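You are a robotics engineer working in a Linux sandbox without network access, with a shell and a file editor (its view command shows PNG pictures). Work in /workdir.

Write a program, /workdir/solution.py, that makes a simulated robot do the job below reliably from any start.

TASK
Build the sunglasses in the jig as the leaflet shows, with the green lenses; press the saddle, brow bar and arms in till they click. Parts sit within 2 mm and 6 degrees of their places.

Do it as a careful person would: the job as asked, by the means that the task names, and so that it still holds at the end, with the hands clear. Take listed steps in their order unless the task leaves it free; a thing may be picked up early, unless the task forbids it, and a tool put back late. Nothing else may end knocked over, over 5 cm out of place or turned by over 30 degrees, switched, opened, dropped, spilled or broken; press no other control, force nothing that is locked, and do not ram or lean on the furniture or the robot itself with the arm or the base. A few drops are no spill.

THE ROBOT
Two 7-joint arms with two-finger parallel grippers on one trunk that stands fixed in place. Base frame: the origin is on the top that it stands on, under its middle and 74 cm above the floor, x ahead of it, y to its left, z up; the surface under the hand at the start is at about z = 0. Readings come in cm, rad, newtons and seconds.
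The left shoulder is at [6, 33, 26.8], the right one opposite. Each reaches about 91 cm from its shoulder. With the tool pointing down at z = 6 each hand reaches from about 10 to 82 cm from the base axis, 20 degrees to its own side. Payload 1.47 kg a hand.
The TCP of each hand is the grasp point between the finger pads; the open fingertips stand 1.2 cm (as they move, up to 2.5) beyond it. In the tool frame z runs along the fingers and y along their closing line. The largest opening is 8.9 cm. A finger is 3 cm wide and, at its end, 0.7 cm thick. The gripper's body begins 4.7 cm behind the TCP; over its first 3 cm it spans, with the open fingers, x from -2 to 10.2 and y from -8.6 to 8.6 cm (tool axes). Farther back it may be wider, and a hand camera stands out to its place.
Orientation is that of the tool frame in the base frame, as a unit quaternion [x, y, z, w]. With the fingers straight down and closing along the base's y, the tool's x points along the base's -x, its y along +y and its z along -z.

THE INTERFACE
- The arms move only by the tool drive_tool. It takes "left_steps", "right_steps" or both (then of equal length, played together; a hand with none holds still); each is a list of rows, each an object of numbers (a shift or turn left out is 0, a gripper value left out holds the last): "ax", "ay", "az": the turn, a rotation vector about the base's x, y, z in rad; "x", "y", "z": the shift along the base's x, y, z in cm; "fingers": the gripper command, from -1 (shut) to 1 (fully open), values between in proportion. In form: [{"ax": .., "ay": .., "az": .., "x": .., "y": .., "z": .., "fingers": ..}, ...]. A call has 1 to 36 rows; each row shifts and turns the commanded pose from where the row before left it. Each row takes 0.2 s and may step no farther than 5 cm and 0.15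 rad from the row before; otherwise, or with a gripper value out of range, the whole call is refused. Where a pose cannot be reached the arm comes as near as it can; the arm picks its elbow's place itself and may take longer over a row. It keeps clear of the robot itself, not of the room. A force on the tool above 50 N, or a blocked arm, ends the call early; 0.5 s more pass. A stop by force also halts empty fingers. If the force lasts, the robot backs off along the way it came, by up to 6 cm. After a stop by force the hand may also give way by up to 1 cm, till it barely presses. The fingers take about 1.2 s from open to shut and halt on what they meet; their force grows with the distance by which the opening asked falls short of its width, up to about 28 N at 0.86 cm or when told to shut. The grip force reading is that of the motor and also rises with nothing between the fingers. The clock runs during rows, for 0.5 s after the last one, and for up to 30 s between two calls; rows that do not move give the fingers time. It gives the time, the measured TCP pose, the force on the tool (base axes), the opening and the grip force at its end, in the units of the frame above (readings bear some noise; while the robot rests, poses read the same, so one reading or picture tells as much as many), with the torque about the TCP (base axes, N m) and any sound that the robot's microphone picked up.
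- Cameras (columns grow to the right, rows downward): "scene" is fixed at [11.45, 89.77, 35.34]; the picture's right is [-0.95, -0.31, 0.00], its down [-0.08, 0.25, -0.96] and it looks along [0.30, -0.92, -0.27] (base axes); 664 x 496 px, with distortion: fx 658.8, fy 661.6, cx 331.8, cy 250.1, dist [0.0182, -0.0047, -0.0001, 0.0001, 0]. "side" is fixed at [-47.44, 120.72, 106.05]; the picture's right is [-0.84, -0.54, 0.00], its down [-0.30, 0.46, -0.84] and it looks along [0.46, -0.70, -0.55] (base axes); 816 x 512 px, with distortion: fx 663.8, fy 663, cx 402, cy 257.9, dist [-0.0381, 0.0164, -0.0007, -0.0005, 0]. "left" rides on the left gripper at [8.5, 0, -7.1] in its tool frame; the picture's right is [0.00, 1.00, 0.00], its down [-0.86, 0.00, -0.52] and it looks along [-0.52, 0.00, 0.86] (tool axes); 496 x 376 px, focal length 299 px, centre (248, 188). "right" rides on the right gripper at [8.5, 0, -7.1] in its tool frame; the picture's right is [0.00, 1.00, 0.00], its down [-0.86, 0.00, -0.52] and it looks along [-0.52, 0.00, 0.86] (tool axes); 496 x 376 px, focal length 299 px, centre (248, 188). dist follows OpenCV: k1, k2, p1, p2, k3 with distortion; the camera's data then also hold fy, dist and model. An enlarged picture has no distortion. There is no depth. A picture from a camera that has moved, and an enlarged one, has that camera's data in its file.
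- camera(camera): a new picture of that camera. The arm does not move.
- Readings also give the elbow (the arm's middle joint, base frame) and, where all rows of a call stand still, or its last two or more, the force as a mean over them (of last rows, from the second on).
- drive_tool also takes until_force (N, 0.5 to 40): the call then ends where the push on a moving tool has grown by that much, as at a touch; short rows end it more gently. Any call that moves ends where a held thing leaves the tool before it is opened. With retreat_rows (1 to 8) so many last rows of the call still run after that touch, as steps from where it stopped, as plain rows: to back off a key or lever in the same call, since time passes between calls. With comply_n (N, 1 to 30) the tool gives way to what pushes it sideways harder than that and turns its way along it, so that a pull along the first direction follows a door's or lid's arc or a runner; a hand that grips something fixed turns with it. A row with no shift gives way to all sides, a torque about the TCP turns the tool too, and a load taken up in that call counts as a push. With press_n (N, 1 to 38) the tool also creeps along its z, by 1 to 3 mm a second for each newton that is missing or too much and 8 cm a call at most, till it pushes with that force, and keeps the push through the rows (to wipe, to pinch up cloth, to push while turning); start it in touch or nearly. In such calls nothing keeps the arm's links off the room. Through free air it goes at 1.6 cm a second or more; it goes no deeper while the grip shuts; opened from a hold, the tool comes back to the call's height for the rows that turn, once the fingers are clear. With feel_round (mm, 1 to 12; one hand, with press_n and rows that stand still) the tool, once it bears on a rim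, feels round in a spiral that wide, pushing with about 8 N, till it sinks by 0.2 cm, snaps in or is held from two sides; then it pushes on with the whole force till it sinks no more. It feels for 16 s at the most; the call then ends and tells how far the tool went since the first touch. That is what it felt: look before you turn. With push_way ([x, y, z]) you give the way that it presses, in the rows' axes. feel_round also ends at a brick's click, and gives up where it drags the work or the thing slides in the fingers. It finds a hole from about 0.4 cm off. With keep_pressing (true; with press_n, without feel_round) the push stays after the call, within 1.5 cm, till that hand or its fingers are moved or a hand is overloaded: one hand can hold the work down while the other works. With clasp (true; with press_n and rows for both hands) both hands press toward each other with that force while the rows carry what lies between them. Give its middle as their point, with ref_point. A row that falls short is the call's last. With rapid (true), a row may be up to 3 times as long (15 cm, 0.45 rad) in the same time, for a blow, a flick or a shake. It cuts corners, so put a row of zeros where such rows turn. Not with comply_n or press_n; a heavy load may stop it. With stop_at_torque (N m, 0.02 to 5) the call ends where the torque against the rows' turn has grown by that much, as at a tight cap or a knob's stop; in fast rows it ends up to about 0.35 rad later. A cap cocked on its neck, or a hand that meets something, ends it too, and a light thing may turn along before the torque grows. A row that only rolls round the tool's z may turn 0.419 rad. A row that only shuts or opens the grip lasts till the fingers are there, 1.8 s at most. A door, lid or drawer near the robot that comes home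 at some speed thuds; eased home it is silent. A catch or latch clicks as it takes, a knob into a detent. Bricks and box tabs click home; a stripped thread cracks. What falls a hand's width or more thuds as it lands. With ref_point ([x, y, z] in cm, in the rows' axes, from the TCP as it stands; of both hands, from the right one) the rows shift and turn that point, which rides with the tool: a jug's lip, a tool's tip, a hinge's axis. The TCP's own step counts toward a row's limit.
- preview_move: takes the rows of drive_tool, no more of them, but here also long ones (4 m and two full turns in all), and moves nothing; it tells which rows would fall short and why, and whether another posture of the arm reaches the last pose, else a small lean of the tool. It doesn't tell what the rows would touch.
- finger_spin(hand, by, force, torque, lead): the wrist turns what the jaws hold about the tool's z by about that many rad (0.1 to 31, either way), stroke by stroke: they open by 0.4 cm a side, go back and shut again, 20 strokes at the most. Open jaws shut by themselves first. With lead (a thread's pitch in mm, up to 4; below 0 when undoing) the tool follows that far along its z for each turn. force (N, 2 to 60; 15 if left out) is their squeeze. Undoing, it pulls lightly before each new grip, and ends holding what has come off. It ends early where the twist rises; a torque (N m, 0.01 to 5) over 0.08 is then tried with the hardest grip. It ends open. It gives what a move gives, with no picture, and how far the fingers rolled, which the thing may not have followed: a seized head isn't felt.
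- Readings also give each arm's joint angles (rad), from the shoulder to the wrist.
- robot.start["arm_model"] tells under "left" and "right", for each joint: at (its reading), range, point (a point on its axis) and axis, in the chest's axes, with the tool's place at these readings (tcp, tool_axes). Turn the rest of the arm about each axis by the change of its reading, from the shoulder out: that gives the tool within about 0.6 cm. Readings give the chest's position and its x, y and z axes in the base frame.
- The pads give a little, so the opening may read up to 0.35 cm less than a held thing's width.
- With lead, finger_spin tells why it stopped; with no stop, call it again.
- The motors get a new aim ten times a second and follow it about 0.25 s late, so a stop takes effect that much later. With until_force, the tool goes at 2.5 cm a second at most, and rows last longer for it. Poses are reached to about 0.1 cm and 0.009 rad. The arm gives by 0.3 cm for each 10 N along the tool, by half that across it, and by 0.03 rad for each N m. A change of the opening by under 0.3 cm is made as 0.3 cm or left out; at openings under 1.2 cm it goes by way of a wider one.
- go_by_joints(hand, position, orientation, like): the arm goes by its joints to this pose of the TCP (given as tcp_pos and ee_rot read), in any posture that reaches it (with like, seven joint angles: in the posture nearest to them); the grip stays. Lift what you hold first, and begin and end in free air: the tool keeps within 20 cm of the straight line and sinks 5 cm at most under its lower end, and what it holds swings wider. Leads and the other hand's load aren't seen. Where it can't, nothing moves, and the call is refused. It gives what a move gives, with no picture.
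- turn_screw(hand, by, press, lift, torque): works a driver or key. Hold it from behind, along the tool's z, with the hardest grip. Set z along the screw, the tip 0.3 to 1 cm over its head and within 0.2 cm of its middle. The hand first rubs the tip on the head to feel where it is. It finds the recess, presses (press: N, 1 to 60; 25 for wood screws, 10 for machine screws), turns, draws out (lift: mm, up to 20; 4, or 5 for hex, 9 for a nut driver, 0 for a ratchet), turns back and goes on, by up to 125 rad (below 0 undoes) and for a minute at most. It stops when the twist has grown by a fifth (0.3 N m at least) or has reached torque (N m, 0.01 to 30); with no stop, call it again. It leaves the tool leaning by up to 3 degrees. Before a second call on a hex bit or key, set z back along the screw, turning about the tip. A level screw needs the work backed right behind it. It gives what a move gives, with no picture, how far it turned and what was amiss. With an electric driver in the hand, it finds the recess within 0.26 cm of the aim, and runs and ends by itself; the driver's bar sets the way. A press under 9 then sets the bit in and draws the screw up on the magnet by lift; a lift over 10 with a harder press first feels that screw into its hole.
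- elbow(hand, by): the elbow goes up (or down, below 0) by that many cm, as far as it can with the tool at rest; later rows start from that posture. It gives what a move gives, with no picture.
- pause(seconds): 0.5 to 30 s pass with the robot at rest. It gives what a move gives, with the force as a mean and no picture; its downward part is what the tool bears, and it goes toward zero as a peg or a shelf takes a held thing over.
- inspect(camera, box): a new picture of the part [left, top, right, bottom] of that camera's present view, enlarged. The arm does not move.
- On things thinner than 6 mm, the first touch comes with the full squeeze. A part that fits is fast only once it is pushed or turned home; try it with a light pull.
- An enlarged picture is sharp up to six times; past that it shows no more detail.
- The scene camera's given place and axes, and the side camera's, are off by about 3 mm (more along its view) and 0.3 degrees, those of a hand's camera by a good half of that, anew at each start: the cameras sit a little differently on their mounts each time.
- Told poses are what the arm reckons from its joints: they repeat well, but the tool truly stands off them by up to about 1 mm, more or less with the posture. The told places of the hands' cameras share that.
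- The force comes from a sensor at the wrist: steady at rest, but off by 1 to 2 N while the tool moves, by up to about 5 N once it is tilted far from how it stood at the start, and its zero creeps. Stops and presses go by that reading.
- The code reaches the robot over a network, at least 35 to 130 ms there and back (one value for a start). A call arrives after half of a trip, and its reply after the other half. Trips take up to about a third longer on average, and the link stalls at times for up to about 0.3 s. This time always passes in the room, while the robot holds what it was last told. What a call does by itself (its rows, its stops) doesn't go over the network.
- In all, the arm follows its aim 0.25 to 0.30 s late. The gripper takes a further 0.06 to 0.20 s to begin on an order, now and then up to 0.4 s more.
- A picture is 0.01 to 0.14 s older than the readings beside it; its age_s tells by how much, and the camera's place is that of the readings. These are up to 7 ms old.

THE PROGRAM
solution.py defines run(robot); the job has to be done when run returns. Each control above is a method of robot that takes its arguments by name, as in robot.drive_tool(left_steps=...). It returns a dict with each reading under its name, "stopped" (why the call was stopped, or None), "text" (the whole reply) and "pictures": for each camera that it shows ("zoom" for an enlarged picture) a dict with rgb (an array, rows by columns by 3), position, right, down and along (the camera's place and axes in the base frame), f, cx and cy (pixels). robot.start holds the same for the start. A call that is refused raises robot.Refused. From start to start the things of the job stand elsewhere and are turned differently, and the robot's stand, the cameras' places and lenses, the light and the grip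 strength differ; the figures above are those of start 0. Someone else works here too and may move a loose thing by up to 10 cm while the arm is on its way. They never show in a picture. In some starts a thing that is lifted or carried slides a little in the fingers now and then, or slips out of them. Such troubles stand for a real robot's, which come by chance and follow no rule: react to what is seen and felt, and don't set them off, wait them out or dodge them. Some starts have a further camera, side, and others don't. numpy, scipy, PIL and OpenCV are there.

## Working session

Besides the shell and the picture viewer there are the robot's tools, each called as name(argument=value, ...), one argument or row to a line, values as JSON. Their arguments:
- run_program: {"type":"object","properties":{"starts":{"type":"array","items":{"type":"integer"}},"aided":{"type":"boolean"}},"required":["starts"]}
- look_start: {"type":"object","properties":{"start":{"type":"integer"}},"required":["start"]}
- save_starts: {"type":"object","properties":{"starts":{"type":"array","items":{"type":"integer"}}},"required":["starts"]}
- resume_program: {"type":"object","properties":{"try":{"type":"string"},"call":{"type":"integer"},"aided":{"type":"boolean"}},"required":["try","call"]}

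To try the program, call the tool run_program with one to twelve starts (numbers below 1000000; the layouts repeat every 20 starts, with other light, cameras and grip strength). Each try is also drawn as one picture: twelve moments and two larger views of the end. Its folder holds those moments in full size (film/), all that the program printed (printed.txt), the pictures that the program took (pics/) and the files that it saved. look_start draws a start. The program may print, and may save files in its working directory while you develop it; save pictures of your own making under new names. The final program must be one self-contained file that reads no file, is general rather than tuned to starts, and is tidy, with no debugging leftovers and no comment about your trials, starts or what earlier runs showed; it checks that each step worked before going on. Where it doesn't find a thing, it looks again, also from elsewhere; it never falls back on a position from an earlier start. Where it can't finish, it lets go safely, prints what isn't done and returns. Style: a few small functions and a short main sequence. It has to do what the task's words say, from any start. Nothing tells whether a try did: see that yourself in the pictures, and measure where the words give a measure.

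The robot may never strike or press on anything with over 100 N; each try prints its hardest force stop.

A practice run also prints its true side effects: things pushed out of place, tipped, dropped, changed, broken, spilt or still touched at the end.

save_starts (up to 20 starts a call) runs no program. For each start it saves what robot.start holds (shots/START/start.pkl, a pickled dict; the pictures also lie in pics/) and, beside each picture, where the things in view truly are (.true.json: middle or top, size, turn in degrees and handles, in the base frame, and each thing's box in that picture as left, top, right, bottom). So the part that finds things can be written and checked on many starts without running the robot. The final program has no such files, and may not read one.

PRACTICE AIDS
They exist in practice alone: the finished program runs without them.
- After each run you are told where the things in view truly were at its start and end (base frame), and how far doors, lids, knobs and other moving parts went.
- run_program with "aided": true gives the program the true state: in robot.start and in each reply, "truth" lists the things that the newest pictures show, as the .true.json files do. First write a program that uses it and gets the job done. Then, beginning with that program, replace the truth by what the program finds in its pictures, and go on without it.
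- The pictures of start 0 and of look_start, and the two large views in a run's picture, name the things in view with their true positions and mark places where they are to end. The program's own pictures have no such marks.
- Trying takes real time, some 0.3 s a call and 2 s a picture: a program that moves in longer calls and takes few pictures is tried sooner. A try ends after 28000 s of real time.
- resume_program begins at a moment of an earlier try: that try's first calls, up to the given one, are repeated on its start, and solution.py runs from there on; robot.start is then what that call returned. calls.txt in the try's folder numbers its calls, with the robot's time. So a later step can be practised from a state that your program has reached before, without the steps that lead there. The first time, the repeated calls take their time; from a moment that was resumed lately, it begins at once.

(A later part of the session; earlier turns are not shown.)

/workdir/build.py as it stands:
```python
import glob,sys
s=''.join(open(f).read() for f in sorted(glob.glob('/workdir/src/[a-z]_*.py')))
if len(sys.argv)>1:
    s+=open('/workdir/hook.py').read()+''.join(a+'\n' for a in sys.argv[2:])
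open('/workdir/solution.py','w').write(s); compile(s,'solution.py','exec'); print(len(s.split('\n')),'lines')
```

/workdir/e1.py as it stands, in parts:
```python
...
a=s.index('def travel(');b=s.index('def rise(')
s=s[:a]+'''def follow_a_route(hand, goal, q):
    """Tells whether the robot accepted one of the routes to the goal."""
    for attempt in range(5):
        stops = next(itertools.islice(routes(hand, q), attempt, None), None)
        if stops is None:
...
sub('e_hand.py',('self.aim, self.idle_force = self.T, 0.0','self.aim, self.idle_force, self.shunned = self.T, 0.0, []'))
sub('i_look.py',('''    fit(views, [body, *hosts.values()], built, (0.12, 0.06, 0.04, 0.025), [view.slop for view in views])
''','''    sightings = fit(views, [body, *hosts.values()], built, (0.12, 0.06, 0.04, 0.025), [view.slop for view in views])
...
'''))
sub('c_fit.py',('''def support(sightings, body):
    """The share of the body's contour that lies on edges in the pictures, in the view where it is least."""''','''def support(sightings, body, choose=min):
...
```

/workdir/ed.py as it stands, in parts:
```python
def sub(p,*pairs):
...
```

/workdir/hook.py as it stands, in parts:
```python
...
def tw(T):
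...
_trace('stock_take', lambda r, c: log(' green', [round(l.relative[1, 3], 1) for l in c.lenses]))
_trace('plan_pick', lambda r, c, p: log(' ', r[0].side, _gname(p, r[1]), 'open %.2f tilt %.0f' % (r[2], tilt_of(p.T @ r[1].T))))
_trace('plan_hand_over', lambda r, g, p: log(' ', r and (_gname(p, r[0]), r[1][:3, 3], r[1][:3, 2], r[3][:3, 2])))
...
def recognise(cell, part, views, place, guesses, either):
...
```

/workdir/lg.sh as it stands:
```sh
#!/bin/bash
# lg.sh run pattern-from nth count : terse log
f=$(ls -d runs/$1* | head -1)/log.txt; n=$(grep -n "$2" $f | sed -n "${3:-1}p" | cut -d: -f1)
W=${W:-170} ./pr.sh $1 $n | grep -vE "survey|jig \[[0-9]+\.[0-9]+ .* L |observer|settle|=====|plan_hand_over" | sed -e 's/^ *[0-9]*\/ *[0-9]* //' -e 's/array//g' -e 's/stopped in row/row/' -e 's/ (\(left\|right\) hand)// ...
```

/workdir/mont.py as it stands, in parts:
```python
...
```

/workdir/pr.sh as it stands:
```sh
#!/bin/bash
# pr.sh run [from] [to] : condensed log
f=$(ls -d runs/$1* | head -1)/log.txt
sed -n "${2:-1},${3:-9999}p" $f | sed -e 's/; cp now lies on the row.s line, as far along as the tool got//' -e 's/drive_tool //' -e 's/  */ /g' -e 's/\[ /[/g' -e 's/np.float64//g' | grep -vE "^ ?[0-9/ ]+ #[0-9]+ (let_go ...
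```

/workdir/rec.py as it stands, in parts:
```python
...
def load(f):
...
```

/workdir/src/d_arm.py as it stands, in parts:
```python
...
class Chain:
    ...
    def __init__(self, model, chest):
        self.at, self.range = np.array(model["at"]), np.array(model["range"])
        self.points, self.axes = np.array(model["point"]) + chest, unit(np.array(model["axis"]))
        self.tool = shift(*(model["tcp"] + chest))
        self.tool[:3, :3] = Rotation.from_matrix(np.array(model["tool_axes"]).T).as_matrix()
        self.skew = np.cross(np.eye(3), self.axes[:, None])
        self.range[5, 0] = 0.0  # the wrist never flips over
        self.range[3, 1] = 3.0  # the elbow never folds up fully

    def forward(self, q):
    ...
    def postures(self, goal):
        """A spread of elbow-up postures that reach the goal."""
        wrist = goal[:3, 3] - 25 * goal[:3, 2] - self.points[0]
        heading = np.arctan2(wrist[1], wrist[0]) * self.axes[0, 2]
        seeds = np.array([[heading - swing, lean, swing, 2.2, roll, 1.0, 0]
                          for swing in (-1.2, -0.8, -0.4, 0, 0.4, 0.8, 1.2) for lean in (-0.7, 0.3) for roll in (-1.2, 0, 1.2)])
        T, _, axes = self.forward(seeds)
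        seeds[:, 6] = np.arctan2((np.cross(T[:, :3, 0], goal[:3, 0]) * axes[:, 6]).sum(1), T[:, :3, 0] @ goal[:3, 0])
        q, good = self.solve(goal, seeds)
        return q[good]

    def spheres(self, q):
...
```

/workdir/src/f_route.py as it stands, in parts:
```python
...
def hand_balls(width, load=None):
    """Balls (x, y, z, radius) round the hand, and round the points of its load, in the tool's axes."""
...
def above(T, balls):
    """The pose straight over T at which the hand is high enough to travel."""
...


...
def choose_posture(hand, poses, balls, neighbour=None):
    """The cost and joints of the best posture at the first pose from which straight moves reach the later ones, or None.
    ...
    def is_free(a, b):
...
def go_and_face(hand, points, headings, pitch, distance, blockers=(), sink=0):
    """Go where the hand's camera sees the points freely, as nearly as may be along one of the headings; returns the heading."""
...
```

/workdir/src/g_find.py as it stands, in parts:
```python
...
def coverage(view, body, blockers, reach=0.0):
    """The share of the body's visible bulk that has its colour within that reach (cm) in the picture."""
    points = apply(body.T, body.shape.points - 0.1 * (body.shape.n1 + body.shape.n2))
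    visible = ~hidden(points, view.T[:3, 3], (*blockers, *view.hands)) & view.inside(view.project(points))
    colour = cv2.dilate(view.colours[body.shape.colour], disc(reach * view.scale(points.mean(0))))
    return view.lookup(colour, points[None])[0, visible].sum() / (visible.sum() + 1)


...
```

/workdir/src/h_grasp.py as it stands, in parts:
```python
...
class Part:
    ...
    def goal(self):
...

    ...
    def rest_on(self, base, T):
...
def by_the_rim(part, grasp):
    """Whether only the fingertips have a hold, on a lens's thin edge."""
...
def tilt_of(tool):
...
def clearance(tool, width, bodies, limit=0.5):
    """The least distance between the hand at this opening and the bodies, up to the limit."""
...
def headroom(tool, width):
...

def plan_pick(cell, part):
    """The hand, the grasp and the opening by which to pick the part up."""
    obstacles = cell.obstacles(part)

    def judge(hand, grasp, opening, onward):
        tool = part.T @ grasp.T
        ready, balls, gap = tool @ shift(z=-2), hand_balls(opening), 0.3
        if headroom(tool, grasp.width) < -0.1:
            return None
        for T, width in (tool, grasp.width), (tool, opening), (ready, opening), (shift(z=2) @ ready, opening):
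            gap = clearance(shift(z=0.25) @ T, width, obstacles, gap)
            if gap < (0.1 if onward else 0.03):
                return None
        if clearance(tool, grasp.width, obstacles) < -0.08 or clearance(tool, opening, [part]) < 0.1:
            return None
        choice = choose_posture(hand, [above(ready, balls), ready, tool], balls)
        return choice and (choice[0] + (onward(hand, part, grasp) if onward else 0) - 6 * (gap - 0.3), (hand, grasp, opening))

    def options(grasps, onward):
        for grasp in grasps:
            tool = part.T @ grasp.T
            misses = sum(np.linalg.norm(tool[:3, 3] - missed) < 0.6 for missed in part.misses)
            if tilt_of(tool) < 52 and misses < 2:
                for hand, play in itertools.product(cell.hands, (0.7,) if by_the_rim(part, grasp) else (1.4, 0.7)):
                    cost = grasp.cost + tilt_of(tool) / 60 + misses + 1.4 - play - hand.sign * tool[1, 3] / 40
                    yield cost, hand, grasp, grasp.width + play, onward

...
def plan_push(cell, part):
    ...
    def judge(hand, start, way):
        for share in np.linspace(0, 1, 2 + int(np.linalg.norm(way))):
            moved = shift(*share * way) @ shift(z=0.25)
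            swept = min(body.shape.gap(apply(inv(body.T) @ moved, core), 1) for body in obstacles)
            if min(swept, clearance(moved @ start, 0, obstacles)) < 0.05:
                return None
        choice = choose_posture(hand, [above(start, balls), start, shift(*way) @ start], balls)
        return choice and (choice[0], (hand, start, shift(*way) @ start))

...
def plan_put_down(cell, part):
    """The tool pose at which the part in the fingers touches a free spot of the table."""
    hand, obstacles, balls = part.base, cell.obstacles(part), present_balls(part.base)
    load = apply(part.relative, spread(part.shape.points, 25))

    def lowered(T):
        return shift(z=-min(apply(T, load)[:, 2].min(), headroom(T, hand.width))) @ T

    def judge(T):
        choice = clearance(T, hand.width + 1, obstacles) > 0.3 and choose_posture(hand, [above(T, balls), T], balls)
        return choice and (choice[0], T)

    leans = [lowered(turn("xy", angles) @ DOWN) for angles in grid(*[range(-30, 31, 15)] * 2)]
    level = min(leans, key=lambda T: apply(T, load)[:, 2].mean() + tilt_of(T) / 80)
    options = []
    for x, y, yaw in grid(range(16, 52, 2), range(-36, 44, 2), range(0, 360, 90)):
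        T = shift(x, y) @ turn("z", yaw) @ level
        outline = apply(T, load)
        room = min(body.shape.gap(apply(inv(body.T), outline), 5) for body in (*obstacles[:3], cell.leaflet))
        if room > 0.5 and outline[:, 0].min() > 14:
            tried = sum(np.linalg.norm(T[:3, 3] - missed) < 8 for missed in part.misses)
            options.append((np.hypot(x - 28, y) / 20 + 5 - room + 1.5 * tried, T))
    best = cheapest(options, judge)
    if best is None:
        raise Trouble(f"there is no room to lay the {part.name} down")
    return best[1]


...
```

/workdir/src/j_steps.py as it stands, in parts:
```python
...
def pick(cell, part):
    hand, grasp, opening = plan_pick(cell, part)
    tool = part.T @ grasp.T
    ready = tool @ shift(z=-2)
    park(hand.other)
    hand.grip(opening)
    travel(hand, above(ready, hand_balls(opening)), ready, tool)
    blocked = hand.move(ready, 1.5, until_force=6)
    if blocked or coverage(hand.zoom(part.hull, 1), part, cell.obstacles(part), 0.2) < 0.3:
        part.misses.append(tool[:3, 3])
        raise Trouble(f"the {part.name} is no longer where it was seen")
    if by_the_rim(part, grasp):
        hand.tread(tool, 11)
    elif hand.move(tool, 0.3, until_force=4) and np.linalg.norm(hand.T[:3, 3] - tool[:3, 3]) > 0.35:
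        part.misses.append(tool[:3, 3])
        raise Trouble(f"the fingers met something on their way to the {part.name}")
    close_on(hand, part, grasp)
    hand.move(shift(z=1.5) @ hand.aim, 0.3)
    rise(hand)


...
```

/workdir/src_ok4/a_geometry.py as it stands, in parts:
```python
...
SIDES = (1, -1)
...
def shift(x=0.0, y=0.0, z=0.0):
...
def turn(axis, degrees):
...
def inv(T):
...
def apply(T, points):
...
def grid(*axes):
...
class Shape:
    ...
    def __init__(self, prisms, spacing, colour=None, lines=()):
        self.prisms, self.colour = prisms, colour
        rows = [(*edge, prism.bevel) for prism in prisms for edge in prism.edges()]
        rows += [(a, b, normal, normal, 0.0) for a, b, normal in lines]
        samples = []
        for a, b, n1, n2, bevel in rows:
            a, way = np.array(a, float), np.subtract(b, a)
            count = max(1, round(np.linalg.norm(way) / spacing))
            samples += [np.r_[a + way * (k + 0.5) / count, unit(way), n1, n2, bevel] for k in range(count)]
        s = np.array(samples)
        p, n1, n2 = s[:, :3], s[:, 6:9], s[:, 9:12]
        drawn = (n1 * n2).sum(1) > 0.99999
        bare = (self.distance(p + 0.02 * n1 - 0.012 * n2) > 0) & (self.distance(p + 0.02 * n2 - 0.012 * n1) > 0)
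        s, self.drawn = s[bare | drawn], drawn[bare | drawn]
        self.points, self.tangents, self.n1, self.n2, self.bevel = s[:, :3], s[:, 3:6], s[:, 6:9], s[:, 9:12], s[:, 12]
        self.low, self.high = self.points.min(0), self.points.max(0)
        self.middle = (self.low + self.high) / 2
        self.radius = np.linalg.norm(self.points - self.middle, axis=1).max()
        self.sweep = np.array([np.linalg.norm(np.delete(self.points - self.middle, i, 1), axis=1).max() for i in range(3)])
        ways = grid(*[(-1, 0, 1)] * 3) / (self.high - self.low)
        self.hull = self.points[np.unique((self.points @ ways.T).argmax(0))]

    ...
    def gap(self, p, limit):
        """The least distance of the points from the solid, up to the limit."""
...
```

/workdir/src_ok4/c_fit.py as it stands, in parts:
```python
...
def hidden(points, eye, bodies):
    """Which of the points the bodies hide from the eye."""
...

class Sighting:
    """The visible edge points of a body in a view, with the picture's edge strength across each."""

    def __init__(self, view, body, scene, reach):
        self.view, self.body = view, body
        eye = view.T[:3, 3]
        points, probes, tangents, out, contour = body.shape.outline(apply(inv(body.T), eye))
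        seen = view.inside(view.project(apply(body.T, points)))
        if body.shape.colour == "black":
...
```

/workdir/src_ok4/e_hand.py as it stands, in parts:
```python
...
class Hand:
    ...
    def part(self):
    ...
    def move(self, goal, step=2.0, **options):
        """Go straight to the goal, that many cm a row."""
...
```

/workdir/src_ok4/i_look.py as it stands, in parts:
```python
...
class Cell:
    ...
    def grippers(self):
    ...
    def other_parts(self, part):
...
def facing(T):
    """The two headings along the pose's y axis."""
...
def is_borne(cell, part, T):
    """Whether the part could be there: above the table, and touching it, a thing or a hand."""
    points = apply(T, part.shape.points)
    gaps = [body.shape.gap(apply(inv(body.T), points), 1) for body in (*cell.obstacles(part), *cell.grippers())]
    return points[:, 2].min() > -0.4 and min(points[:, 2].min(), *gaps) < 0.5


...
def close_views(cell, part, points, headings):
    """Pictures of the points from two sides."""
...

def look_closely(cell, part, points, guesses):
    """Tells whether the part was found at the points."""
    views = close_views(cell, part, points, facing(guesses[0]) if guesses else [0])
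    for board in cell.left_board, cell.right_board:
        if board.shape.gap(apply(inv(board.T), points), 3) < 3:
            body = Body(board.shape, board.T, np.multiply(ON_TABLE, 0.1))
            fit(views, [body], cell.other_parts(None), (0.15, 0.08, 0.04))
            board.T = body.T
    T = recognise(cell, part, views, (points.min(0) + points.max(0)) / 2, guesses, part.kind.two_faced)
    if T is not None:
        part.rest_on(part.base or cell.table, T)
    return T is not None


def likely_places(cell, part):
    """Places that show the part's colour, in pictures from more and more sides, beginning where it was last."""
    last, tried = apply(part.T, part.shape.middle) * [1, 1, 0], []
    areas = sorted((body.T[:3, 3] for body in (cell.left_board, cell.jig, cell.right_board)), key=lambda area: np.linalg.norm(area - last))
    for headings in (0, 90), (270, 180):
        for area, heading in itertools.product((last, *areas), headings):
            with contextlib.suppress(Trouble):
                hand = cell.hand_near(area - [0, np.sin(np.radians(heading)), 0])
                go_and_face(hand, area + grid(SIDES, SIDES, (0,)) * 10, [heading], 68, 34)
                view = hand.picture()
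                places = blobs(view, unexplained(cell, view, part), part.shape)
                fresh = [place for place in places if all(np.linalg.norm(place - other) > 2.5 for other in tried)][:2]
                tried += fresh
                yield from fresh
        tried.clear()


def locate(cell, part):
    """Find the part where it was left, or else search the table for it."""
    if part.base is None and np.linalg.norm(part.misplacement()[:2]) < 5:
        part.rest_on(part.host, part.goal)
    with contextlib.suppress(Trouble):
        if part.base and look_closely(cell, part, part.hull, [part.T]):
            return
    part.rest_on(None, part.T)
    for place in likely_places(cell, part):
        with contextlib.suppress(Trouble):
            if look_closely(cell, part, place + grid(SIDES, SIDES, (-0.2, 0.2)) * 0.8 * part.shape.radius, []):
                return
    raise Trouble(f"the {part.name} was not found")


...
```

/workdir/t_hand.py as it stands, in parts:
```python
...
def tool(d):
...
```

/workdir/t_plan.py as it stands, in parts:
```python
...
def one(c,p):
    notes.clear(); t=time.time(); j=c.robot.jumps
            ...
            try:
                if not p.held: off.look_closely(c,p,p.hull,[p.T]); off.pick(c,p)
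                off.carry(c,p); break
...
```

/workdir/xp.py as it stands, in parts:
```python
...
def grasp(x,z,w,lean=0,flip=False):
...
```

```bash
cd /workdir && cat > e_tmp.py <<'E'
from ed import sub
sub('d_arm.py',("        self.range[3, 1] = 3.0  # the elbow never folds up fully\n",""),
("        return q[good]\n","        return q[good & (q[:, 3] < 2.9)]\n"),
("A spread of elbow-up postures that reach the goal.","A spread of postures that reach the goal, with the elbow up and not folded tight."))
E
python e_tmp.py; sed -i "s/^def gname.*/def gname(p,g): return 'g%d'%next((i for i,x in enumerate(p.kind.grasps) if x is g),-1)/" t_plan.py; bash pl.sh | sed 's/| bar.*arm: r g7 t30  j1. | arm: r g7 t30  j1.$//' | cut -c1-330
```

```text
0 front: l g13 t25 j6 | lens: r g6 t20 j8 | lens: r g0 j10 | saddle: l g1 t17 obs 96(90)  j20 | bar: l g1  j14 | arm: r g7 t30 obs 276(90)  j17 | arm: r g7 t30  j12
1 front: l g0 j8 | lens: r g6 t20 j9 | lens: r g0 j10 | saddle: l g0 t17 obs 96(90)  j18 | bar: l g0  j14 | arm: r g7 t30 obs 276(90)  j17 | arm: r g7 t30  j12
2 front: l g13 t25 j6 | lens: r g6 t20 j11 | lens: r g1 j11 | saddle: l g1 t17 obs 96(90)  j18 
3 front: l g0 t1 j6 | lens: r g0 j10 | lens: r g1 j11 | saddle: l g5 t42 obs 84(90)  j18 | bar: l g0  j13 | arm: r g7 t30  j16 | arm: r g7 t30 obs 276(90)  j12
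4 front: l g21 t25 obs 12(90) t28 M j7 5s | lens: l g1 j12 | lens: r g1 j10 | saddle: l g0 t17 obs 288(90) t28 M  j21 | bar: l g1  j14 | arm: r g7 t30 obs 276(90)  j14 | arm: r g7 t30  j12
5 front: l g21 t25 obs 336(90) t28 M j8 | lens: r g6 t20 j9 | lens: r g1 j11 | saddle: l g1 t17 obs 96(90)  j19 
6 front: l g1 t1 j6 | lens: r g0 j9 | lens: r g1 obs 180(179) j11 | saddle: l g9 t9 HO none (ay that suits its seat [22.  4.]) l g1 t9 obs 84(90)  j21 4s | bar: l g0  j13 | arm: r g7 t30  j16 | arm: r g7 t30 obs 276(90)  j12
7 front: l g21 t25 obs 12(90) t28 M j7 5s | lens: r g6 t20 j9 | lens: r g1 j10 | saddle: l g1 t18 obs 312(90) t15 M  j21 | bar: l g1  j14 | arm: r g7 t30 obs 276(90)  j14 | arm: r g7 t30  j12
8 front: l g0 t1 j8 | lens: r g6 t20 j9 | lens: r g1 j10 | saddle: l g0 t14 obs 96(90)  j17 | bar: l g0  j14 | arm: r g7 t30 obs 276(90)  j17 | arm: r g7 t30  j12
9 front: l g21 t25 obs 324(90) j7 | lens: l g1 j12 | lens: r g1 j11 | saddle: l g0 t17 obs 96(90)  j16 
10 front: l g1 j8 | lens: r g6 t20 j10 | lens: r g0 j10 | saddle: l g0 t17 obs 96(90)  j18 | bar: l g1  j14 | arm: r g7 t30 obs 276(90)  j17 | arm: r g7 t30  j12
11 front: l g1 j8 | lens: r g6 t20 j10 | lens: r g0 j10 | saddle: l g0 t18 obs 96(90)  j17 | bar: l g1  j14 | arm: r g7 t30 obs 276(90)  j17 | arm: r g7 t30  j12
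12 front: l g38 t2 HO g0 M j12 8s | lens: l g7 t20 j17 | lens: r g0 j8 | saddle: l g1 t18 obs 96(90)  j20 | bar: l g1  j14 | arm: r g7 t30 obs 276(90)  j17 | arm: r g7 t30  j12
13 front: l g0 j8 | lens: r g6 t20 j9 | lens: r g0 j10 | saddle: l g1 t17 obs 96(90)  j20 | bar: l g1  j14 | arm: r g7 t30 obs 276(90)  j17 | arm: r g7 t30  j12
14 front: l g12 t25 j6 | lens: r g0 j9 | lens: r g0 j10 | saddle: l g0 t17 obs 96(90)  j17 | bar: l g0  j14 | arm: r g7 t30 obs 276(90)  j17 | arm: r g7 t30  j12
15 front: l g0 j8 | lens: r g1 j10 | lens: r g0 j11 | saddle: l g16 o0.7 HO g7 M obs 36(90)  j19 3s | bar: l g0  j15 | arm: r g7 t30 obs 276(90)  j17 | arm: r g7 t30  j12
16 front: r g12 t25 j11 3s | lens: l g1 j14 | lens: r g1 j10 | saddle: l g29 t9 HO g1 M obs 60(90) t15 M  j19 4s 
17 front: l g27 t30 obs 96(90) j6 | lens: r g6 t20 j8 | lens: r g0 j10 | saddle: l g0 t17 obs 96(90)  j18 | bar: l g0  j14 | arm: r g7 t30 obs 276(90)  j17 | arm: r g7 t30  j12
18 front: r g12 t25 j11 4s | lens: l g1 j13 | lens: r g1 obs 180(179) j10 | saddle: l g0 t17 obs 312(90) t15 M  j18 
19 front: l g5 j7 | lens: r g6 t20 j10 | lens: r g0 j10 | saddle: l g1 t13 obs 96(90)  j20 | bar: l g0  j14 | arm: r g7 t30 obs 276(90)  j17 | arm: r g7 t30  j12
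```

```bash
cd /workdir && python build.py dev "$(cat x_lens8.txt)" "RESUME=('043_start160',146,1); ROUNDS=14; S0=0"
```

```text
2002 lines
```

resume_program(
  try="043_start160",
  call=146,
)

```text
start 160: the program ran to its end; ended at 1960 s after 890 calls; force stops 0; side effects: none; picture: runs/059_start160/film.png
truly, at the start (base frame, cm): frame front middle [29.3, 35.3, 3.1], turned -106.0 degrees; green lens middle [24.2, -20.4, 3.4], turned -88.0 degrees; green lens middle [35.8, -20.0, 3.4], turned -88.0 degrees; nose saddle middle [39.6, 21.0, 1.5], turned -125.0 degrees; brow bar middle [36.5, 33.2, 2.9], turned -106.0 degrees; temple arm middle [33.2, -30.3, 3.2], turned -88.0 degrees; temple arm middle [33.4, -36.5, 3.2], turned -88.0 degrees; yellow lens middle [41.6, -19.9, 3.4], turned -88.0 degrees; sunglasses leaflet middle [62.9, 0.5, 13.3], turned -90.0 degrees; left sunglasses parts board middle [36.0, 33.4, 2.1], turned -106.0 degrees; yellow lens middle [30.0, -20.2, 3.4], turned -88.0 degrees; frame jig middle [35.9, 0.5, 2.9], turned -90.0 degrees; right sunglasses parts board middle [33.3, -28.3, 2.1], turned -88.0 degrees
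truly, at the end (base frame, cm): frame front middle [30.4, 0.5, 3.7], turned -90.0 degrees; green lens middle [29.8, 4.0, 4.1], turned 90.0 degrees; green lens middle [29.8, -2.9, 4.1], turned -90.0 degrees; nose saddle middle [31.2, 1.2, 2.0], turned -159.0 degrees; brow bar middle [36.5, 33.2, 2.9], turned -106.0 degrees; temple arm middle [33.2, -30.3, 3.2], turned -88.0 degrees; temple arm middle [33.3, -36.5, 3.2], turned -88.0 degrees; left sunglasses parts board middle [36.0, 33.4, 2.1], turned -106.0 degrees; yellow lens middle [30.0, -20.2, 3.4], turned -88.0 degrees; yellow lens middle [41.6, -19.9, 3.4], turned -88.0 degrees; right sunglasses parts board middle [33.2, -28.3, 2.1], turned -88.0 degrees; frame jig middle [35.9, 0.5, 2.9], turned -90.0 degrees; sunglasses leaflet middle [62.9, 0.5, 13.3], turned -90.0 degrees
-- round 0
Trouble: injected drop of nose saddle
   OK 46
-- round 1
Trouble: injected drop of nose saddle
Trouble: the nose saddle could not be gripped in a way that suits its seat
Trouble: the nose saddle could not be gripped in a way that suits its seat
   OK 88
-- round 2
Trouble: injected drop of nose saddle
   OK 30
-- round 3
Trouble: injected drop of nose saddle
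   OK 29
-- round 4
Trouble: injected drop of nose saddle
   OK 50
-- round 5
Trouble: injected drop of nose saddle
Trouble: the nose saddle could not be gripped in a way that suits its seat
   OK 71
-- round 6
Trouble: injected drop of nose saddle
   OK 32
-- round 7
Trouble: injected drop of nose saddle
   OK 48
-- round 8
Trouble: injected drop of nose saddle
   OK 48
-- round 9
Trouble: injected drop of nose saddle
Trouble: the nose saddle was not found
Trouble: the nose saddle was not found
Trouble: the nose saddle was not found
Trouble: the nose saddle was not found
Trouble: the nose saddle was not found
Trouble: the nose saddle was not found
Trouble: the nose saddle was not found
Trouble: the nose saddle was not found
Trouble: the nose saddle was not found
   FAILED
END [1, 1, 1, 0, 0, 0, 0] 1036 calls 0 clicks
```

```bash
cd /workdir && W=160 ./lg.sh 059_start160 "INJECT" 10 16; grep -E "grasp|INJECT" runs/059_start160/log.txt | sed -e 's/.*#[0-9]* *//' -e 's/array.*//' | tr '\n' ';' | cut -c1-1500; ls runs/059_start160/d*saddle.jpg | tail -60 | head -3
```

```text
#592 INJECT drop at [30.66 0.91 9.69]
#594 !! injected drop of nose saddle
#600 blobs b054 []
#603 blobs b055 [[32, 1]]
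#608 seen d056_saddle [0.0, 0.0] NONE
#610 blobs b057 [[32, 1]]
#613 blobs b058 [[32, 1]]
#615 blobs b059 []
#617 blobs b060 [[31, 0]]
#620 blobs b061 []
#622 blobs b062 []
#624 blobs b063 [[31, 1]]
#628 seen d064_saddle [0.0, 0.0] NONE
#630 blobs b065 [[32, 1]]
#632 blobs b066 [[31, 1]]
#635 blobs b067 [[32, 1]]
left grasp 1 w1.02 open 2.42 tilt 17;INJECT drop at [34.66 -0.19 17.65];right grasp 1 w1.02 open 1.72 tilt 18;INJECT drop at [32.6   2.52 10.43];left grasp -1 w2.51 open 3.91 tilt 0;left grasp 1 w1.02 open 2.42 tilt 15;left grasp 0 w1.02 open 2.42 tilt 17;INJECT drop at [31.29  0.58  9.62];left grasp 8 w1.02 open 1.72 tilt 8;INJECT drop at [29.48 -0.82  9.67];right grasp 3 w1.02 open 2.42 tilt 51;INJECT drop at [30.66  0.52  9.64];left grasp 19 w2.58 open 3.98 tilt 30;('grasp 1 w1.02', ;INJECT drop at [32.19  4.06 10.38];left grasp -1 w0.70 open 2.10 tilt 20;right grasp 20 w0.52 open 1.92 tilt 9;('grasp 1 w1.02', ;INJECT drop at [30.46 -1.15 10.27];right grasp 0 w1.02 open 2.42 tilt 17;INJECT drop at [29.54  0.35  9.68];left grasp 20 w0.52 open 1.92 tilt 10;('grasp 0 w1.02', ;INJECT drop at [31.97 -3.25  9.63];left grasp -1 w0.98 open 2.38 tilt 0;('grasp 7 w1.02', ;INJECT drop at [30.66  0.91  9.69];
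runs/059_start160/d001_saddle.jpg
runs/059_start160/d004_saddle.jpg
runs/059_start160/d006_saddle.jpg
```

```bash
cd /workdir && cat rec.py | head -40; cat t_m.py; python - <<'E'
import pickle,cv2,numpy as np
ims=[]
for n in ('r056','r064'):
    d=pickle.load(open(f'/workdir/runs/059_start160/{n}.pkl','rb'))
    ims.append(np.hstack([cv2.imdecode(v['png'],1)[::-1,::-1,::-1] for v in d['views']]))
cv2.imwrite('/workdir/v/a.png',np.vstack(ims))
E
```

```text
"""load a recorded recognise() call"""
from off import *
import off
_base=None
def load(f):
    d=pickle.load(open(f,'rb')); r=Fake(0); c=Cell(r); r.cell=c; r.hold={}
    things=[c.table,c.jig,c.left_board,c.right_board,*c.hands,*c.parts]
    for b,T in zip(things[:4],d['T']): b.T=T
    c.leaflet=Body(LEAFLET,d['T'][4]); c.right_wall,c.far_wall=d['walls']
    c.spares=[Part('spare lens',LENS_KIND,None,None) for _ in range(2)]
    for h,m,a,(T,q,w) in zip(c.hands,d['mounts'],d['aims'],d['hands']):
        h.mount.T=m; h.aim=a; r.put(h.side,T,q); r.now[h.side+'_width']=w
    c.now=r.now
    for h,k in zip(c.hands,d.get('casts',(0,0))): h.cast=k
    for p,(b,rel,cl,dn) in zip(c.parts+c.spares,d['parts']): p.base,p.relative,p.clicked,p.done=None if b is None else things[b],rel,cl,dn
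    V=[]
    for v in d.get('views',[]):
        t=v['told']; pic=dict(rgb=cv2.imdecode(v['png'],1),f=v['f'],cx=v['centre'][0]+.5,cy=v['centre'][1]+.5,position=t[:3,3],right=t[:3,0],down=t[:3,1],along=t[:3,2])
        V.append(View(pic,Body(None,v['mount'],[.2]*3+[.003]*3),v.get('cast',0),[Body(hand_shape(w,False),T) for w,T in v['hands']]))
    return c,c.parts[d['part']] if 'part' in d else None,V,d
def draw(view,bodies,blockers=(),k=1,mask=None):
    im=view.rgb[...,::-1].copy()
    if mask is not None: im[mask>0]=im[mask>0]*.4+np.array([255,0,255])*.6
    im=cv2.resize(im,None,fx=k,fy=k,interpolation=cv2.INTER_CUBIC)
    for b in bodies:
        s=Sighting(view,b,(*bodies,*blockers),0.02)
        if not len(s.points): continue
        for uv,n,c in zip(s.uv,s.normal,s.contour):
            t=n[::-1]*[1,-1]; p=(uv+.5)*k-.5
            cv2.line(im,tuple(np.round((p-1.5*t)*16).astype(int)),tuple(np.round((p+1.5*t)*16).astype(int)),(0,255,0) if c else (255,255,0),1,cv2.LINE_AA,4)
    return im[::-1,::-1].copy()
def sheet(ims,cols,names=None,out='/workdir/v/a.png'):
    H=max(i.shape[0] for i in ims); W=max(i.shape[1] for i in ims)
    m=np.zeros(((len(ims)+cols-1)//cols*H,cols*W,3),np.uint8)
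    for k,i in enumerate(ims):
        if names: cv2.putText(i,str(names[k]),(4,14),0,0.5,(0,0,255),2)
        m[k//cols*H:k//cols*H+i.shape[0],k%cols*W:k%cols*W+i.shape[1]]=i
    cv2.imwrite(out,m)
import sys
from rec import *
ims=[]; names=[]
for a in sys.argv[2:]:
    run,n=a.split('/')
    c,p,V,d=load(f'runs/044_start{run}/{n}.pkl')
    for v in V:
        m=unexplained(c,v,p)
        if 'r' in sys.argv[1]: ims.append(draw(v,[])); names.append(n)
        if 'm' in sys.argv[1]: ims.append(draw(v,[],mask=m)); names.append(n)
sheet(ims,4,names)
```

View /workdir/v/a.png

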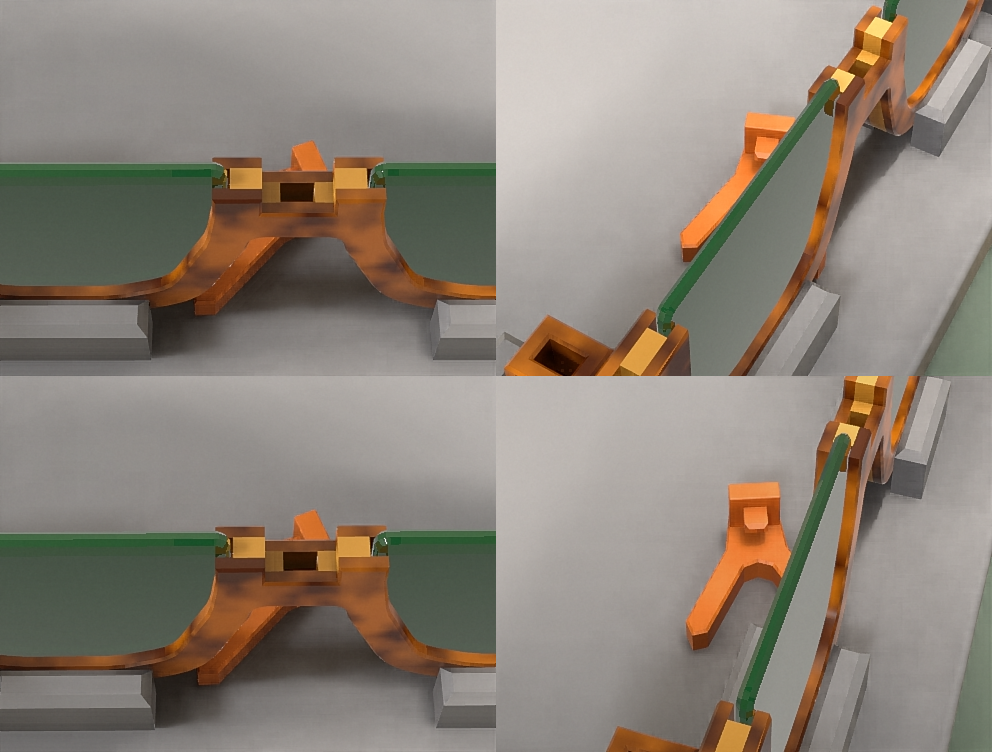

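```bash
cd /workdir && cat > e_tmp.py <<'E'
from ed import sub
sub('i_look.py',('''def look_closely(cell, part, points, guesses):
    """Tells whether the part was found at the points."""
    views = close_views(cell, part, points, facing(guesses[0]) if guesses else [0])''','''def look_closely(cell, part, points, headings, guesses):
    """Tells whether the part was found at the points."""
    views = close_views(cell, part, points, headings)'''),
('''    """Places that show the part's colour, in pictures from more and more sides, beginning where it was last."""
    last, tried = apply(part.T, part.shape.middle) * [1, 1, 0], []
''','''    """Places that show the part's colour and the headings along which they do, from all sides, beginning where it was last."""
    last, tried = apply(part.T, part.shape.middle) * [1, 1, 0], collections.defaultdict(list)
'''),
('''    for headings in (0, 90), (270, 180):''','''    for headings in (90, 270), (0, 180):'''),
('''for other in tried)][:2]
                tried += fresh
                yield from fresh
        tried.clear()
''','''for other in tried[heading])][:2]
                tried[heading] += fresh
                yield from ((place, heading) for place in fresh)
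'''),
("part.hull, [part.T]):","part.hull, facing(part.T), [part.T]):"),
("    for place in likely_places(cell, part):","    for place, heading in likely_places(cell, part):"),
("* 0.8 * part.shape.radius, []):","* 0.8 * part.shape.radius, [heading], []):"))
E
python e_tmp.py; sed -i 's/off.look_closely(c,p,p.hull,\[p.T\])/off.look_closely(c,p,p.hull,facing(p.T),[p.T])/' t_plan.py; ls runs/059_start160/state* | sed 's/.*state//' | sort -n | tr '\n' ' '; grep -n "def INSTEAD" -A3 x_lens8.txt | head -2
```

```text
146.pkl 170.pkl 192.pkl 203.pkl 226.pkl 261.pkl 280.pkl 291.pkl 310.pkl 318.pkl 339.pkl 350.pkl 389.pkl 400.pkl 424.pkl 460.pkl 471.pkl 492.pkl 503.pkl 540.pkl 551.pkl 588.pkl 598.pkl 647.pkl 696.pkl 745.pkl 794.pkl 843.pkl 892.pkl 941.pkl 990.pkl 2:def INSTEAD(c):
3-    global DROPS,SEED
```

```bash
cd /workdir && cat > e_tmp.py <<'E'
from ed import sub
sub('i_look.py',("                go_and_face(hand, area + grid(SIDES, SIDES, (0,)) * 10, [heading], 68, 34)","                taken = go_and_face(hand, area + grid(SIDES, SIDES, (0,)) * 10, [heading], 68, 34)"),
("yield from ((place, heading) for","yield from ((place, taken) for"))
E
python e_tmp.py; sed -i 's/DROPS=(k,); SEED=n+S0;/DROPS=(k,) if n or S0==0 else (); SEED=n+S0;/' x_lens8.txt; python build.py dev "$(cat x_lens8.txt)" "RESUME=('059_start160',598,1); ROUNDS=14; S0=20"
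```

```text
2001 lines
```

resume_program(
  try="059_start160",
  call=598,
)

```text
start 160: the program ran to its end; ended at 1303 s after 152 calls; force stops 0; side effects: nose saddle is still touched; picture: runs/060_start160/film.png
truly, at the start (base frame, cm): frame front middle [29.3, 35.3, 3.1], turned -106.0 degrees; green lens middle [24.2, -20.4, 3.4], turned -88.0 degrees; green lens middle [35.8, -20.0, 3.4], turned -88.0 degrees; nose saddle middle [39.6, 21.0, 1.5], turned -125.0 degrees; brow bar middle [36.5, 33.2, 2.9], turned -106.0 degrees; temple arm middle [33.2, -30.3, 3.2], turned -88.0 degrees; temple arm middle [33.4, -36.5, 3.2], turned -88.0 degrees; yellow lens middle [41.6, -19.9, 3.4], turned -88.0 degrees; sunglasses leaflet middle [62.9, 0.5, 13.3], turned -90.0 degrees; left sunglasses parts board middle [36.0, 33.4, 2.1], turned -106.0 degrees; yellow lens middle [30.0, -20.2, 3.4], turned -88.0 degrees; frame jig middle [35.9, 0.5, 2.9], turned -90.0 degrees; right sunglasses parts board middle [33.3, -28.3, 2.1], turned -88.0 degrees
truly, at the end (base frame, cm): frame front middle [39.8, 1.8, 2.3], turned 65.0 degrees; green lens middle [38.7, -1.5, 1.7], turned -115.0 degrees; green lens middle [41.7, 4.7, 1.7], turned 65.0 degrees; nose saddle middle [30.8, 0.7, 9.6], turned -91.0 degrees; brow bar middle [36.5, 33.2, 2.9], turned -106.0 degrees; temple arm middle [33.2, -30.3, 3.2], turned -88.0 degrees; temple arm middle [33.3, -36.5, 3.2], turned -88.0 degrees; frame jig middle [35.9, 0.5, 2.9], turned -90.0 degrees; yellow lens middle [30.0, -20.2, 3.4], turned -88.0 degrees; yellow lens middle [41.6, -19.9, 3.4], turned -88.0 degrees; right sunglasses parts board middle [33.2, -28.3, 2.1], turned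 -88.0 degrees; sunglasses leaflet middle [62.9, 0.5, 13.3], turned -90.0 degrees; left sunglasses parts board middle [36.0, 33.4, 2.1], turned -106.0 degrees
-- round 0
Trouble: the nose saddle could not be gripped in a way that suits its seat
Trouble: the seat of the nose saddle is not seen where it should be
Trouble: the seat of the nose saddle is not seen where it should be
Trouble: the seat of the nose saddle is not seen where it should be
Trouble: the seat of the nose saddle is not seen where it should be
Trouble: the seat of the nose saddle is not seen where it should be
Trouble: the seat of the nose saddle is not seen where it should be
Trouble: the seat of the nose saddle is not seen where it should be
Trouble: the seat of the nose saddle is not seen where it should be
Trouble: the seat of the nose saddle is not seen where it should be
   FAILED
END [1, 1, 1, 0, 0, 0, 0] 750 calls 0 clicks
```

```bash
cd /workdir && W=170 ./lg.sh 060_start160 "=====" 1 24; python mont.py 2 0.5 n $(ls runs/060_start160/d*.jpg | head -4) >/dev/null
```

```text
#601 blobs b001 [[32, 1]]
#606 seen d002_saddle [0.0, 0.67] (([31.25, 1.13, 2. ]), 'low 1.35', '')
#606 left grasp -1 w3.15 open 4.55 tilt 0
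#610 coverage 0.99 d003_ready
#612 width 3.12
#614 hand_over nose saddle
#614 None
#614 put_down nose saddle
#617 >> uf3 row 18: FORCE [22. -4.04 2.5 ] [0.1 -0.1 0.9]
#620 !! the nose saddle could not be gripped in a way that suits its seat
#628 seen d004_saddle [0.76] (([20.57, -4.16, 0.71]), 'low 0.06', ([-0.12, -0.13, -0.03, 0.02, -0.3 , 0.12]))
#628 right grasp 16 w2.58 open 3.98 tilt 1
#632 coverage 0.60 d005_ready
#634 width 2.6
#636 hand_over nose saddle
#636 ('grasp 7 w1.02', ([35. , -5.94, 15.19]), ([0. , 0.77, -0.64]), ([0. , -0.77, -0.64]))
#642 seen d006_saddle [0.56] (([35.04, -3.26, 15.25]), 'low 13.81', ([0.06, 0.1 , 0.1 , 0.28, 0.92, 0.61]))
#645 seen d007_saddle [0.62] (([35.06, -3.23, 15.26]), 'low 13.80', ([0.03, 0.02, 0.03, -0.2 , 0.86, 0.48]))
#647 width 1.0
#649 >> {} heard: thud [34.97 -11.34 19.66] [-0.3 0.7 0. ]
#657 meas failed [0.79] 0.73/99 0.62/126 | 0.09/303 0.12/112
#657 !! the seat of the nose saddle is not seen where it should be
#669 meas failed [0.66] 0.73/102 0.70/129 | 0.13/312 0.10/133
#669 !! the seat of the nose saddle is not seen where it should be
```

View /workdir/v/a.png

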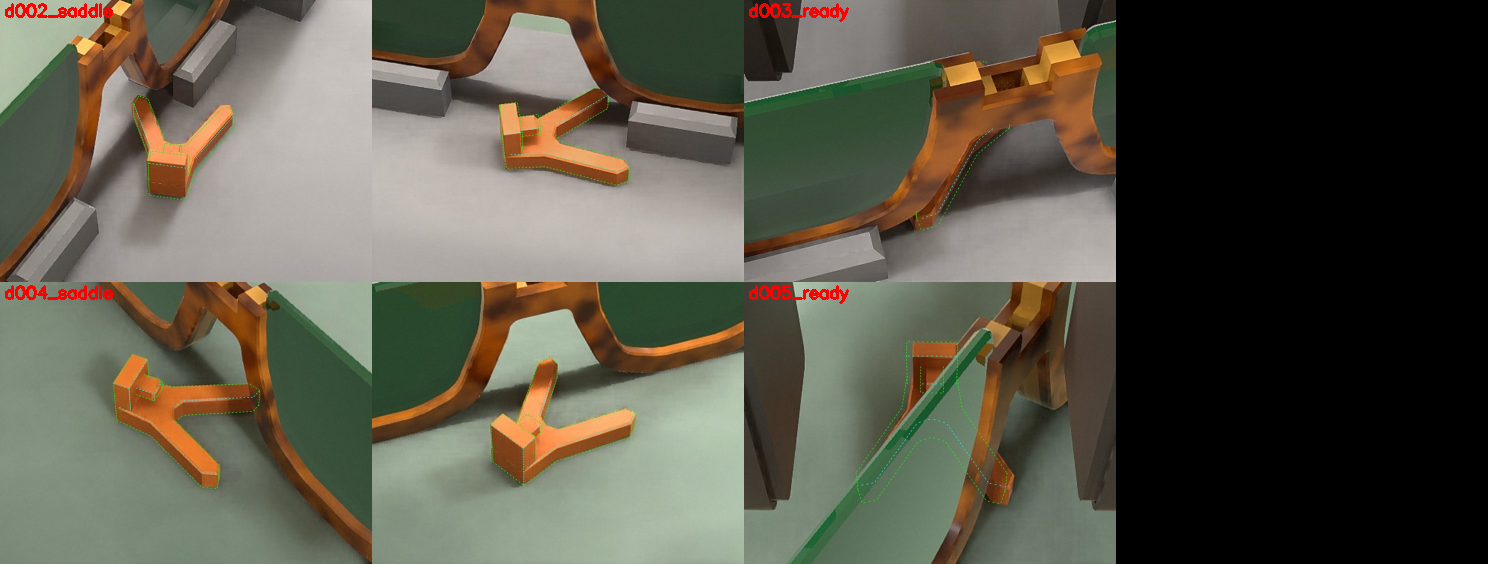

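```bash
cd /workdir && cat > e_tmp.py <<'E'
from ed import sub
sub('a_geometry.py',("        self.low, self.high = self.points.min(0), self.points.max(0)\n        self.middle","        self.core = self.points - 0.1 * (self.n1 + self.n2)\n        self.low, self.high = self.points.min(0), self.points.max(0)\n        self.middle"))
sub('g_find.py',("apply(body.T, body.shape.points - 0.1 * (body.shape.n1 + body.shape.n2))","apply(body.T, body.shape.core)"))
sub('c_fit.py',('''class Sighting:''','''def least_gap(points, bodies, limit):
    """The least distance between the points and the bodies, up to the limit."""
    return min(body.shape.gap(apply(inv(body.T), points), limit) for body in bodies)


class Sighting:'''))
sub('h_grasp.py',('''def plan_pick(cell, part):
    """The hand, the grasp and the opening by which to pick the part up."""
    obstacles = cell.obstacles(part)

    def judge(hand, grasp, opening, onward):''','''def ways_out(cell, part):
    """Level shifts that draw the part out from under the other parts, so that lifting it takes none of them along."""
    core, ways = apply(part.T, part.shape.core), []

    def is_open(way):
        return not hidden(core + way, core[0] + [0, 0, 1000], cell.other_parts(part)).any()

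    for heading in () if is_open(0) else range(0, 360, 20):
        ahead = turn("z", heading)[:3, 0]
        for length in np.arange(0.3, 7, 0.3):
            if least_gap(core + length * ahead + [0, 0, 0.1], cell.obstacles(part), 0.1) < 0:
                break
            if is_open((length - 0.3) * ahead):
                ways.append(length * ahead)
                break
    return sorted(ways, key=np.linalg.norm)[:5] or [np.zeros(3)]


def plan_pick(cell, part):
    """The hand, the grasp, the opening and the way out by which to pick the part up."""
    obstacles, ways = cell.obstacles(part), ways_out(cell, part)

    def judge(hand, grasp, opening, way, onward):'''),
('''        for T, width in (tool, grasp.width), (tool, opening), (ready, opening), (shift(z=2) @ ready, opening):
''','''        going = [(shift(*offset) @ tool, grasp.width) for offset in (0 * way, way / 2, way, way + [0, 0, 1.5])]
        for T, width in going + [(T, opening) for T in (tool, ready, shift(z=2) @ ready)]:
'''),
("(hand, grasp, opening))","(hand, grasp, opening, way))"),
('''                for hand, play in itertools.product(cell.hands, (0.7,) if by_the_rim(part, grasp) else (1.4, 0.7)):
                    cost = grasp.cost + tilt_of(tool) / 60 + misses + 1.4 - play - hand.sign * tool[1, 3] / 40
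                    yield cost, hand, grasp, grasp.width + play, onward''','''                for hand, play, way in itertools.product(cell.hands, (0.7,) if by_the_rim(part, grasp) else (1.4, 0.7), ways):
                    cost = grasp.cost + tilt_of(tool) / 60 + misses + 1.4 - play - hand.sign * tool[1, 3] / 40
                    yield cost, hand, grasp, grasp.width + play, way, onward'''),
('''            swept = min(body.shape.gap(apply(inv(body.T) @ moved, core), 1) for body in obstacles)
            if min(swept, clearance(moved @ start, 0, obstacles)) < 0.05:''','''            if min(least_gap(apply(moved, core), obstacles, 1), clearance(moved @ start, 0, obstacles)) < 0.05:'''),
("min(body.shape.gap(apply(inv(body.T), outline), 5) for body in (*obstacles[:3], cell.leaflet))","least_gap(outline, (*obstacles[:3], cell.leaflet), 5)"))
sub('i_look.py',('''    gaps = [body.shape.gap(apply(inv(body.T), points), 1) for body in (*cell.obstacles(part), *cell.grippers())]
    return points[:, 2].min() > -0.4 and min(points[:, 2].min(), *gaps) < 0.5''','''    lowest = points[:, 2].min()
    return lowest > -0.4 and min(lowest, least_gap(points, (*cell.obstacles(part), *cell.grippers()), 1)) < 0.5'''),
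("board.shape.gap(apply(inv(board.T), points), 3) < 3","least_gap(points, [board], 3) < 3"))
sub('j_steps.py',("hand, grasp, opening = plan_pick","hand, grasp, opening, way_out = plan_pick"),
("    hand.move(shift(z=1.5) @ hand.aim, 0.3)\n","    for way in [way_out + [0, 0, 0.1]] * bool(way_out.any()) + [(0, 0, 1.5)]:\n        hand.move(shift(*way) @ hand.aim, 0.3)\n".replace('''    for way in [way_out + [0, 0, 0.1]] * bool(way_out.any()) + [(0, 0, 1.5)]:
        hand.move(shift(*way) @ hand.aim, 0.3)
''','''    if way_out.any():
        hand.move(shift(*way_out[:2], 0.1) @ hand.aim, 0.3)
    hand.move(shift(z=1.5) @ hand.aim, 0.3)
''')))
E
python e_tmp.py; sed -i "s/'open %.2f tilt %.0f' % (r\[2\], tilt_of(p.T @ r\[1\].T))))/'open %.2f tilt %.0f' % (r[2], tilt_of(p.T @ r[1].T)), r[3] if r[3].any() else ''))/" hook.py; cat > t_w.py <<'E'
from rec import *
c,p,V,d=load('runs/060_start160/r002.pkl')
T=off.recognise(c,p,V,d['place'],d['guesses'],d['either']); p.rest_on(c.table,T)
t=time.time(); print(np.array(off.ways_out(c,p)),time.time()-t)
r=off.plan_pick(c,p); print(r[0].side,r[1].width,r[1].cost,tw(p.T@r[1].T),r[2:],time.time()-t)
E
python t_w.py
```

```text
[[ 1.2   0.    0.  ]
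 [ 1.13  0.41  0.  ]
 [ 0.92 -0.77  0.  ]
 [ 1.13 -0.41  0.  ]
 [ 0.92  0.77  0.  ]] 0.14590954780578613
left 3.146280192431716 0.764536971133612 [  32.72    0.96    3.84  -23.49 -178.46   -0.  ] (np.float64(4.546280192431716), array([1.2, 0. , 0. ])) 53.81666564941406
```

```bash
cd /workdir && cat > e_tmp.py <<'E'
from ed import sub
sub('h_grasp.py',('''    def judge(hand, grasp, opening, way, onward):
        tool = part.T @ grasp.T
        ready, balls, gap = tool @ shift(z=-2), hand_balls(opening), 0.3
        if headroom(tool, grasp.width) < -0.1:
            return None
        going = [(shift(*offset) @ tool, grasp.width) for offset in (0 * way, way / 2, way, way + [0, 0, 1.5])]
        for T, width in going + [(T, opening) for T in (tool, ready, shift(z=2) @ ready)]:
''','''    def is_free(tool, width, way):
        return all(clearance(shift(*way * share + [0, 0, z]) @ tool, width, obstacles, 0.1) > 0 for share, z in ((0.5, 0.25), (1, 0.25), (1, 1.5)))

    def judge(hand, grasp, opening, onward):
        tool = part.T @ grasp.T
        ready, balls, gap = tool @ shift(z=-2), hand_balls(opening), 0.3
        if headroom(tool, grasp.width) < -0.1:
            return None
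        for T, width in (tool, grasp.width), (tool, opening), (ready, opening), (shift(z=2) @ ready, opening):
'''),
('''        choice = choose_posture(hand, [above(ready, balls), ready, tool], balls)
''','''        way = next((way for way in ways if is_free(tool, grasp.width, way)), None)
        choice = way is not None and choose_posture(hand, [above(ready, balls), ready, tool], balls)
'''),
('''                for hand, play, way in itertools.product(cell.hands, (0.7,) if by_the_rim(part, grasp) else (1.4, 0.7), ways):''','''                for hand, play in itertools.product(cell.hands, (0.7,) if by_the_rim(part, grasp) else (1.4, 0.7)):'''),
("grasp.width + play, way, onward","grasp.width + play, onward"))
E
python e_tmp.py; python t_w.py | tail -1;  python build.py dev "$(cat x_lens8.txt)" "RESUME=('059_start160',598,1); ROUNDS=14; S0=20"
```

```text
left 3.146280192431716 0.764536971133612 [  32.72    0.96    3.84  -23.49 -178.46   -0.  ] (np.float64(4.546280192431716), array([1.2, 0. , 0. ])) 11.960580348968506
2030 lines
```

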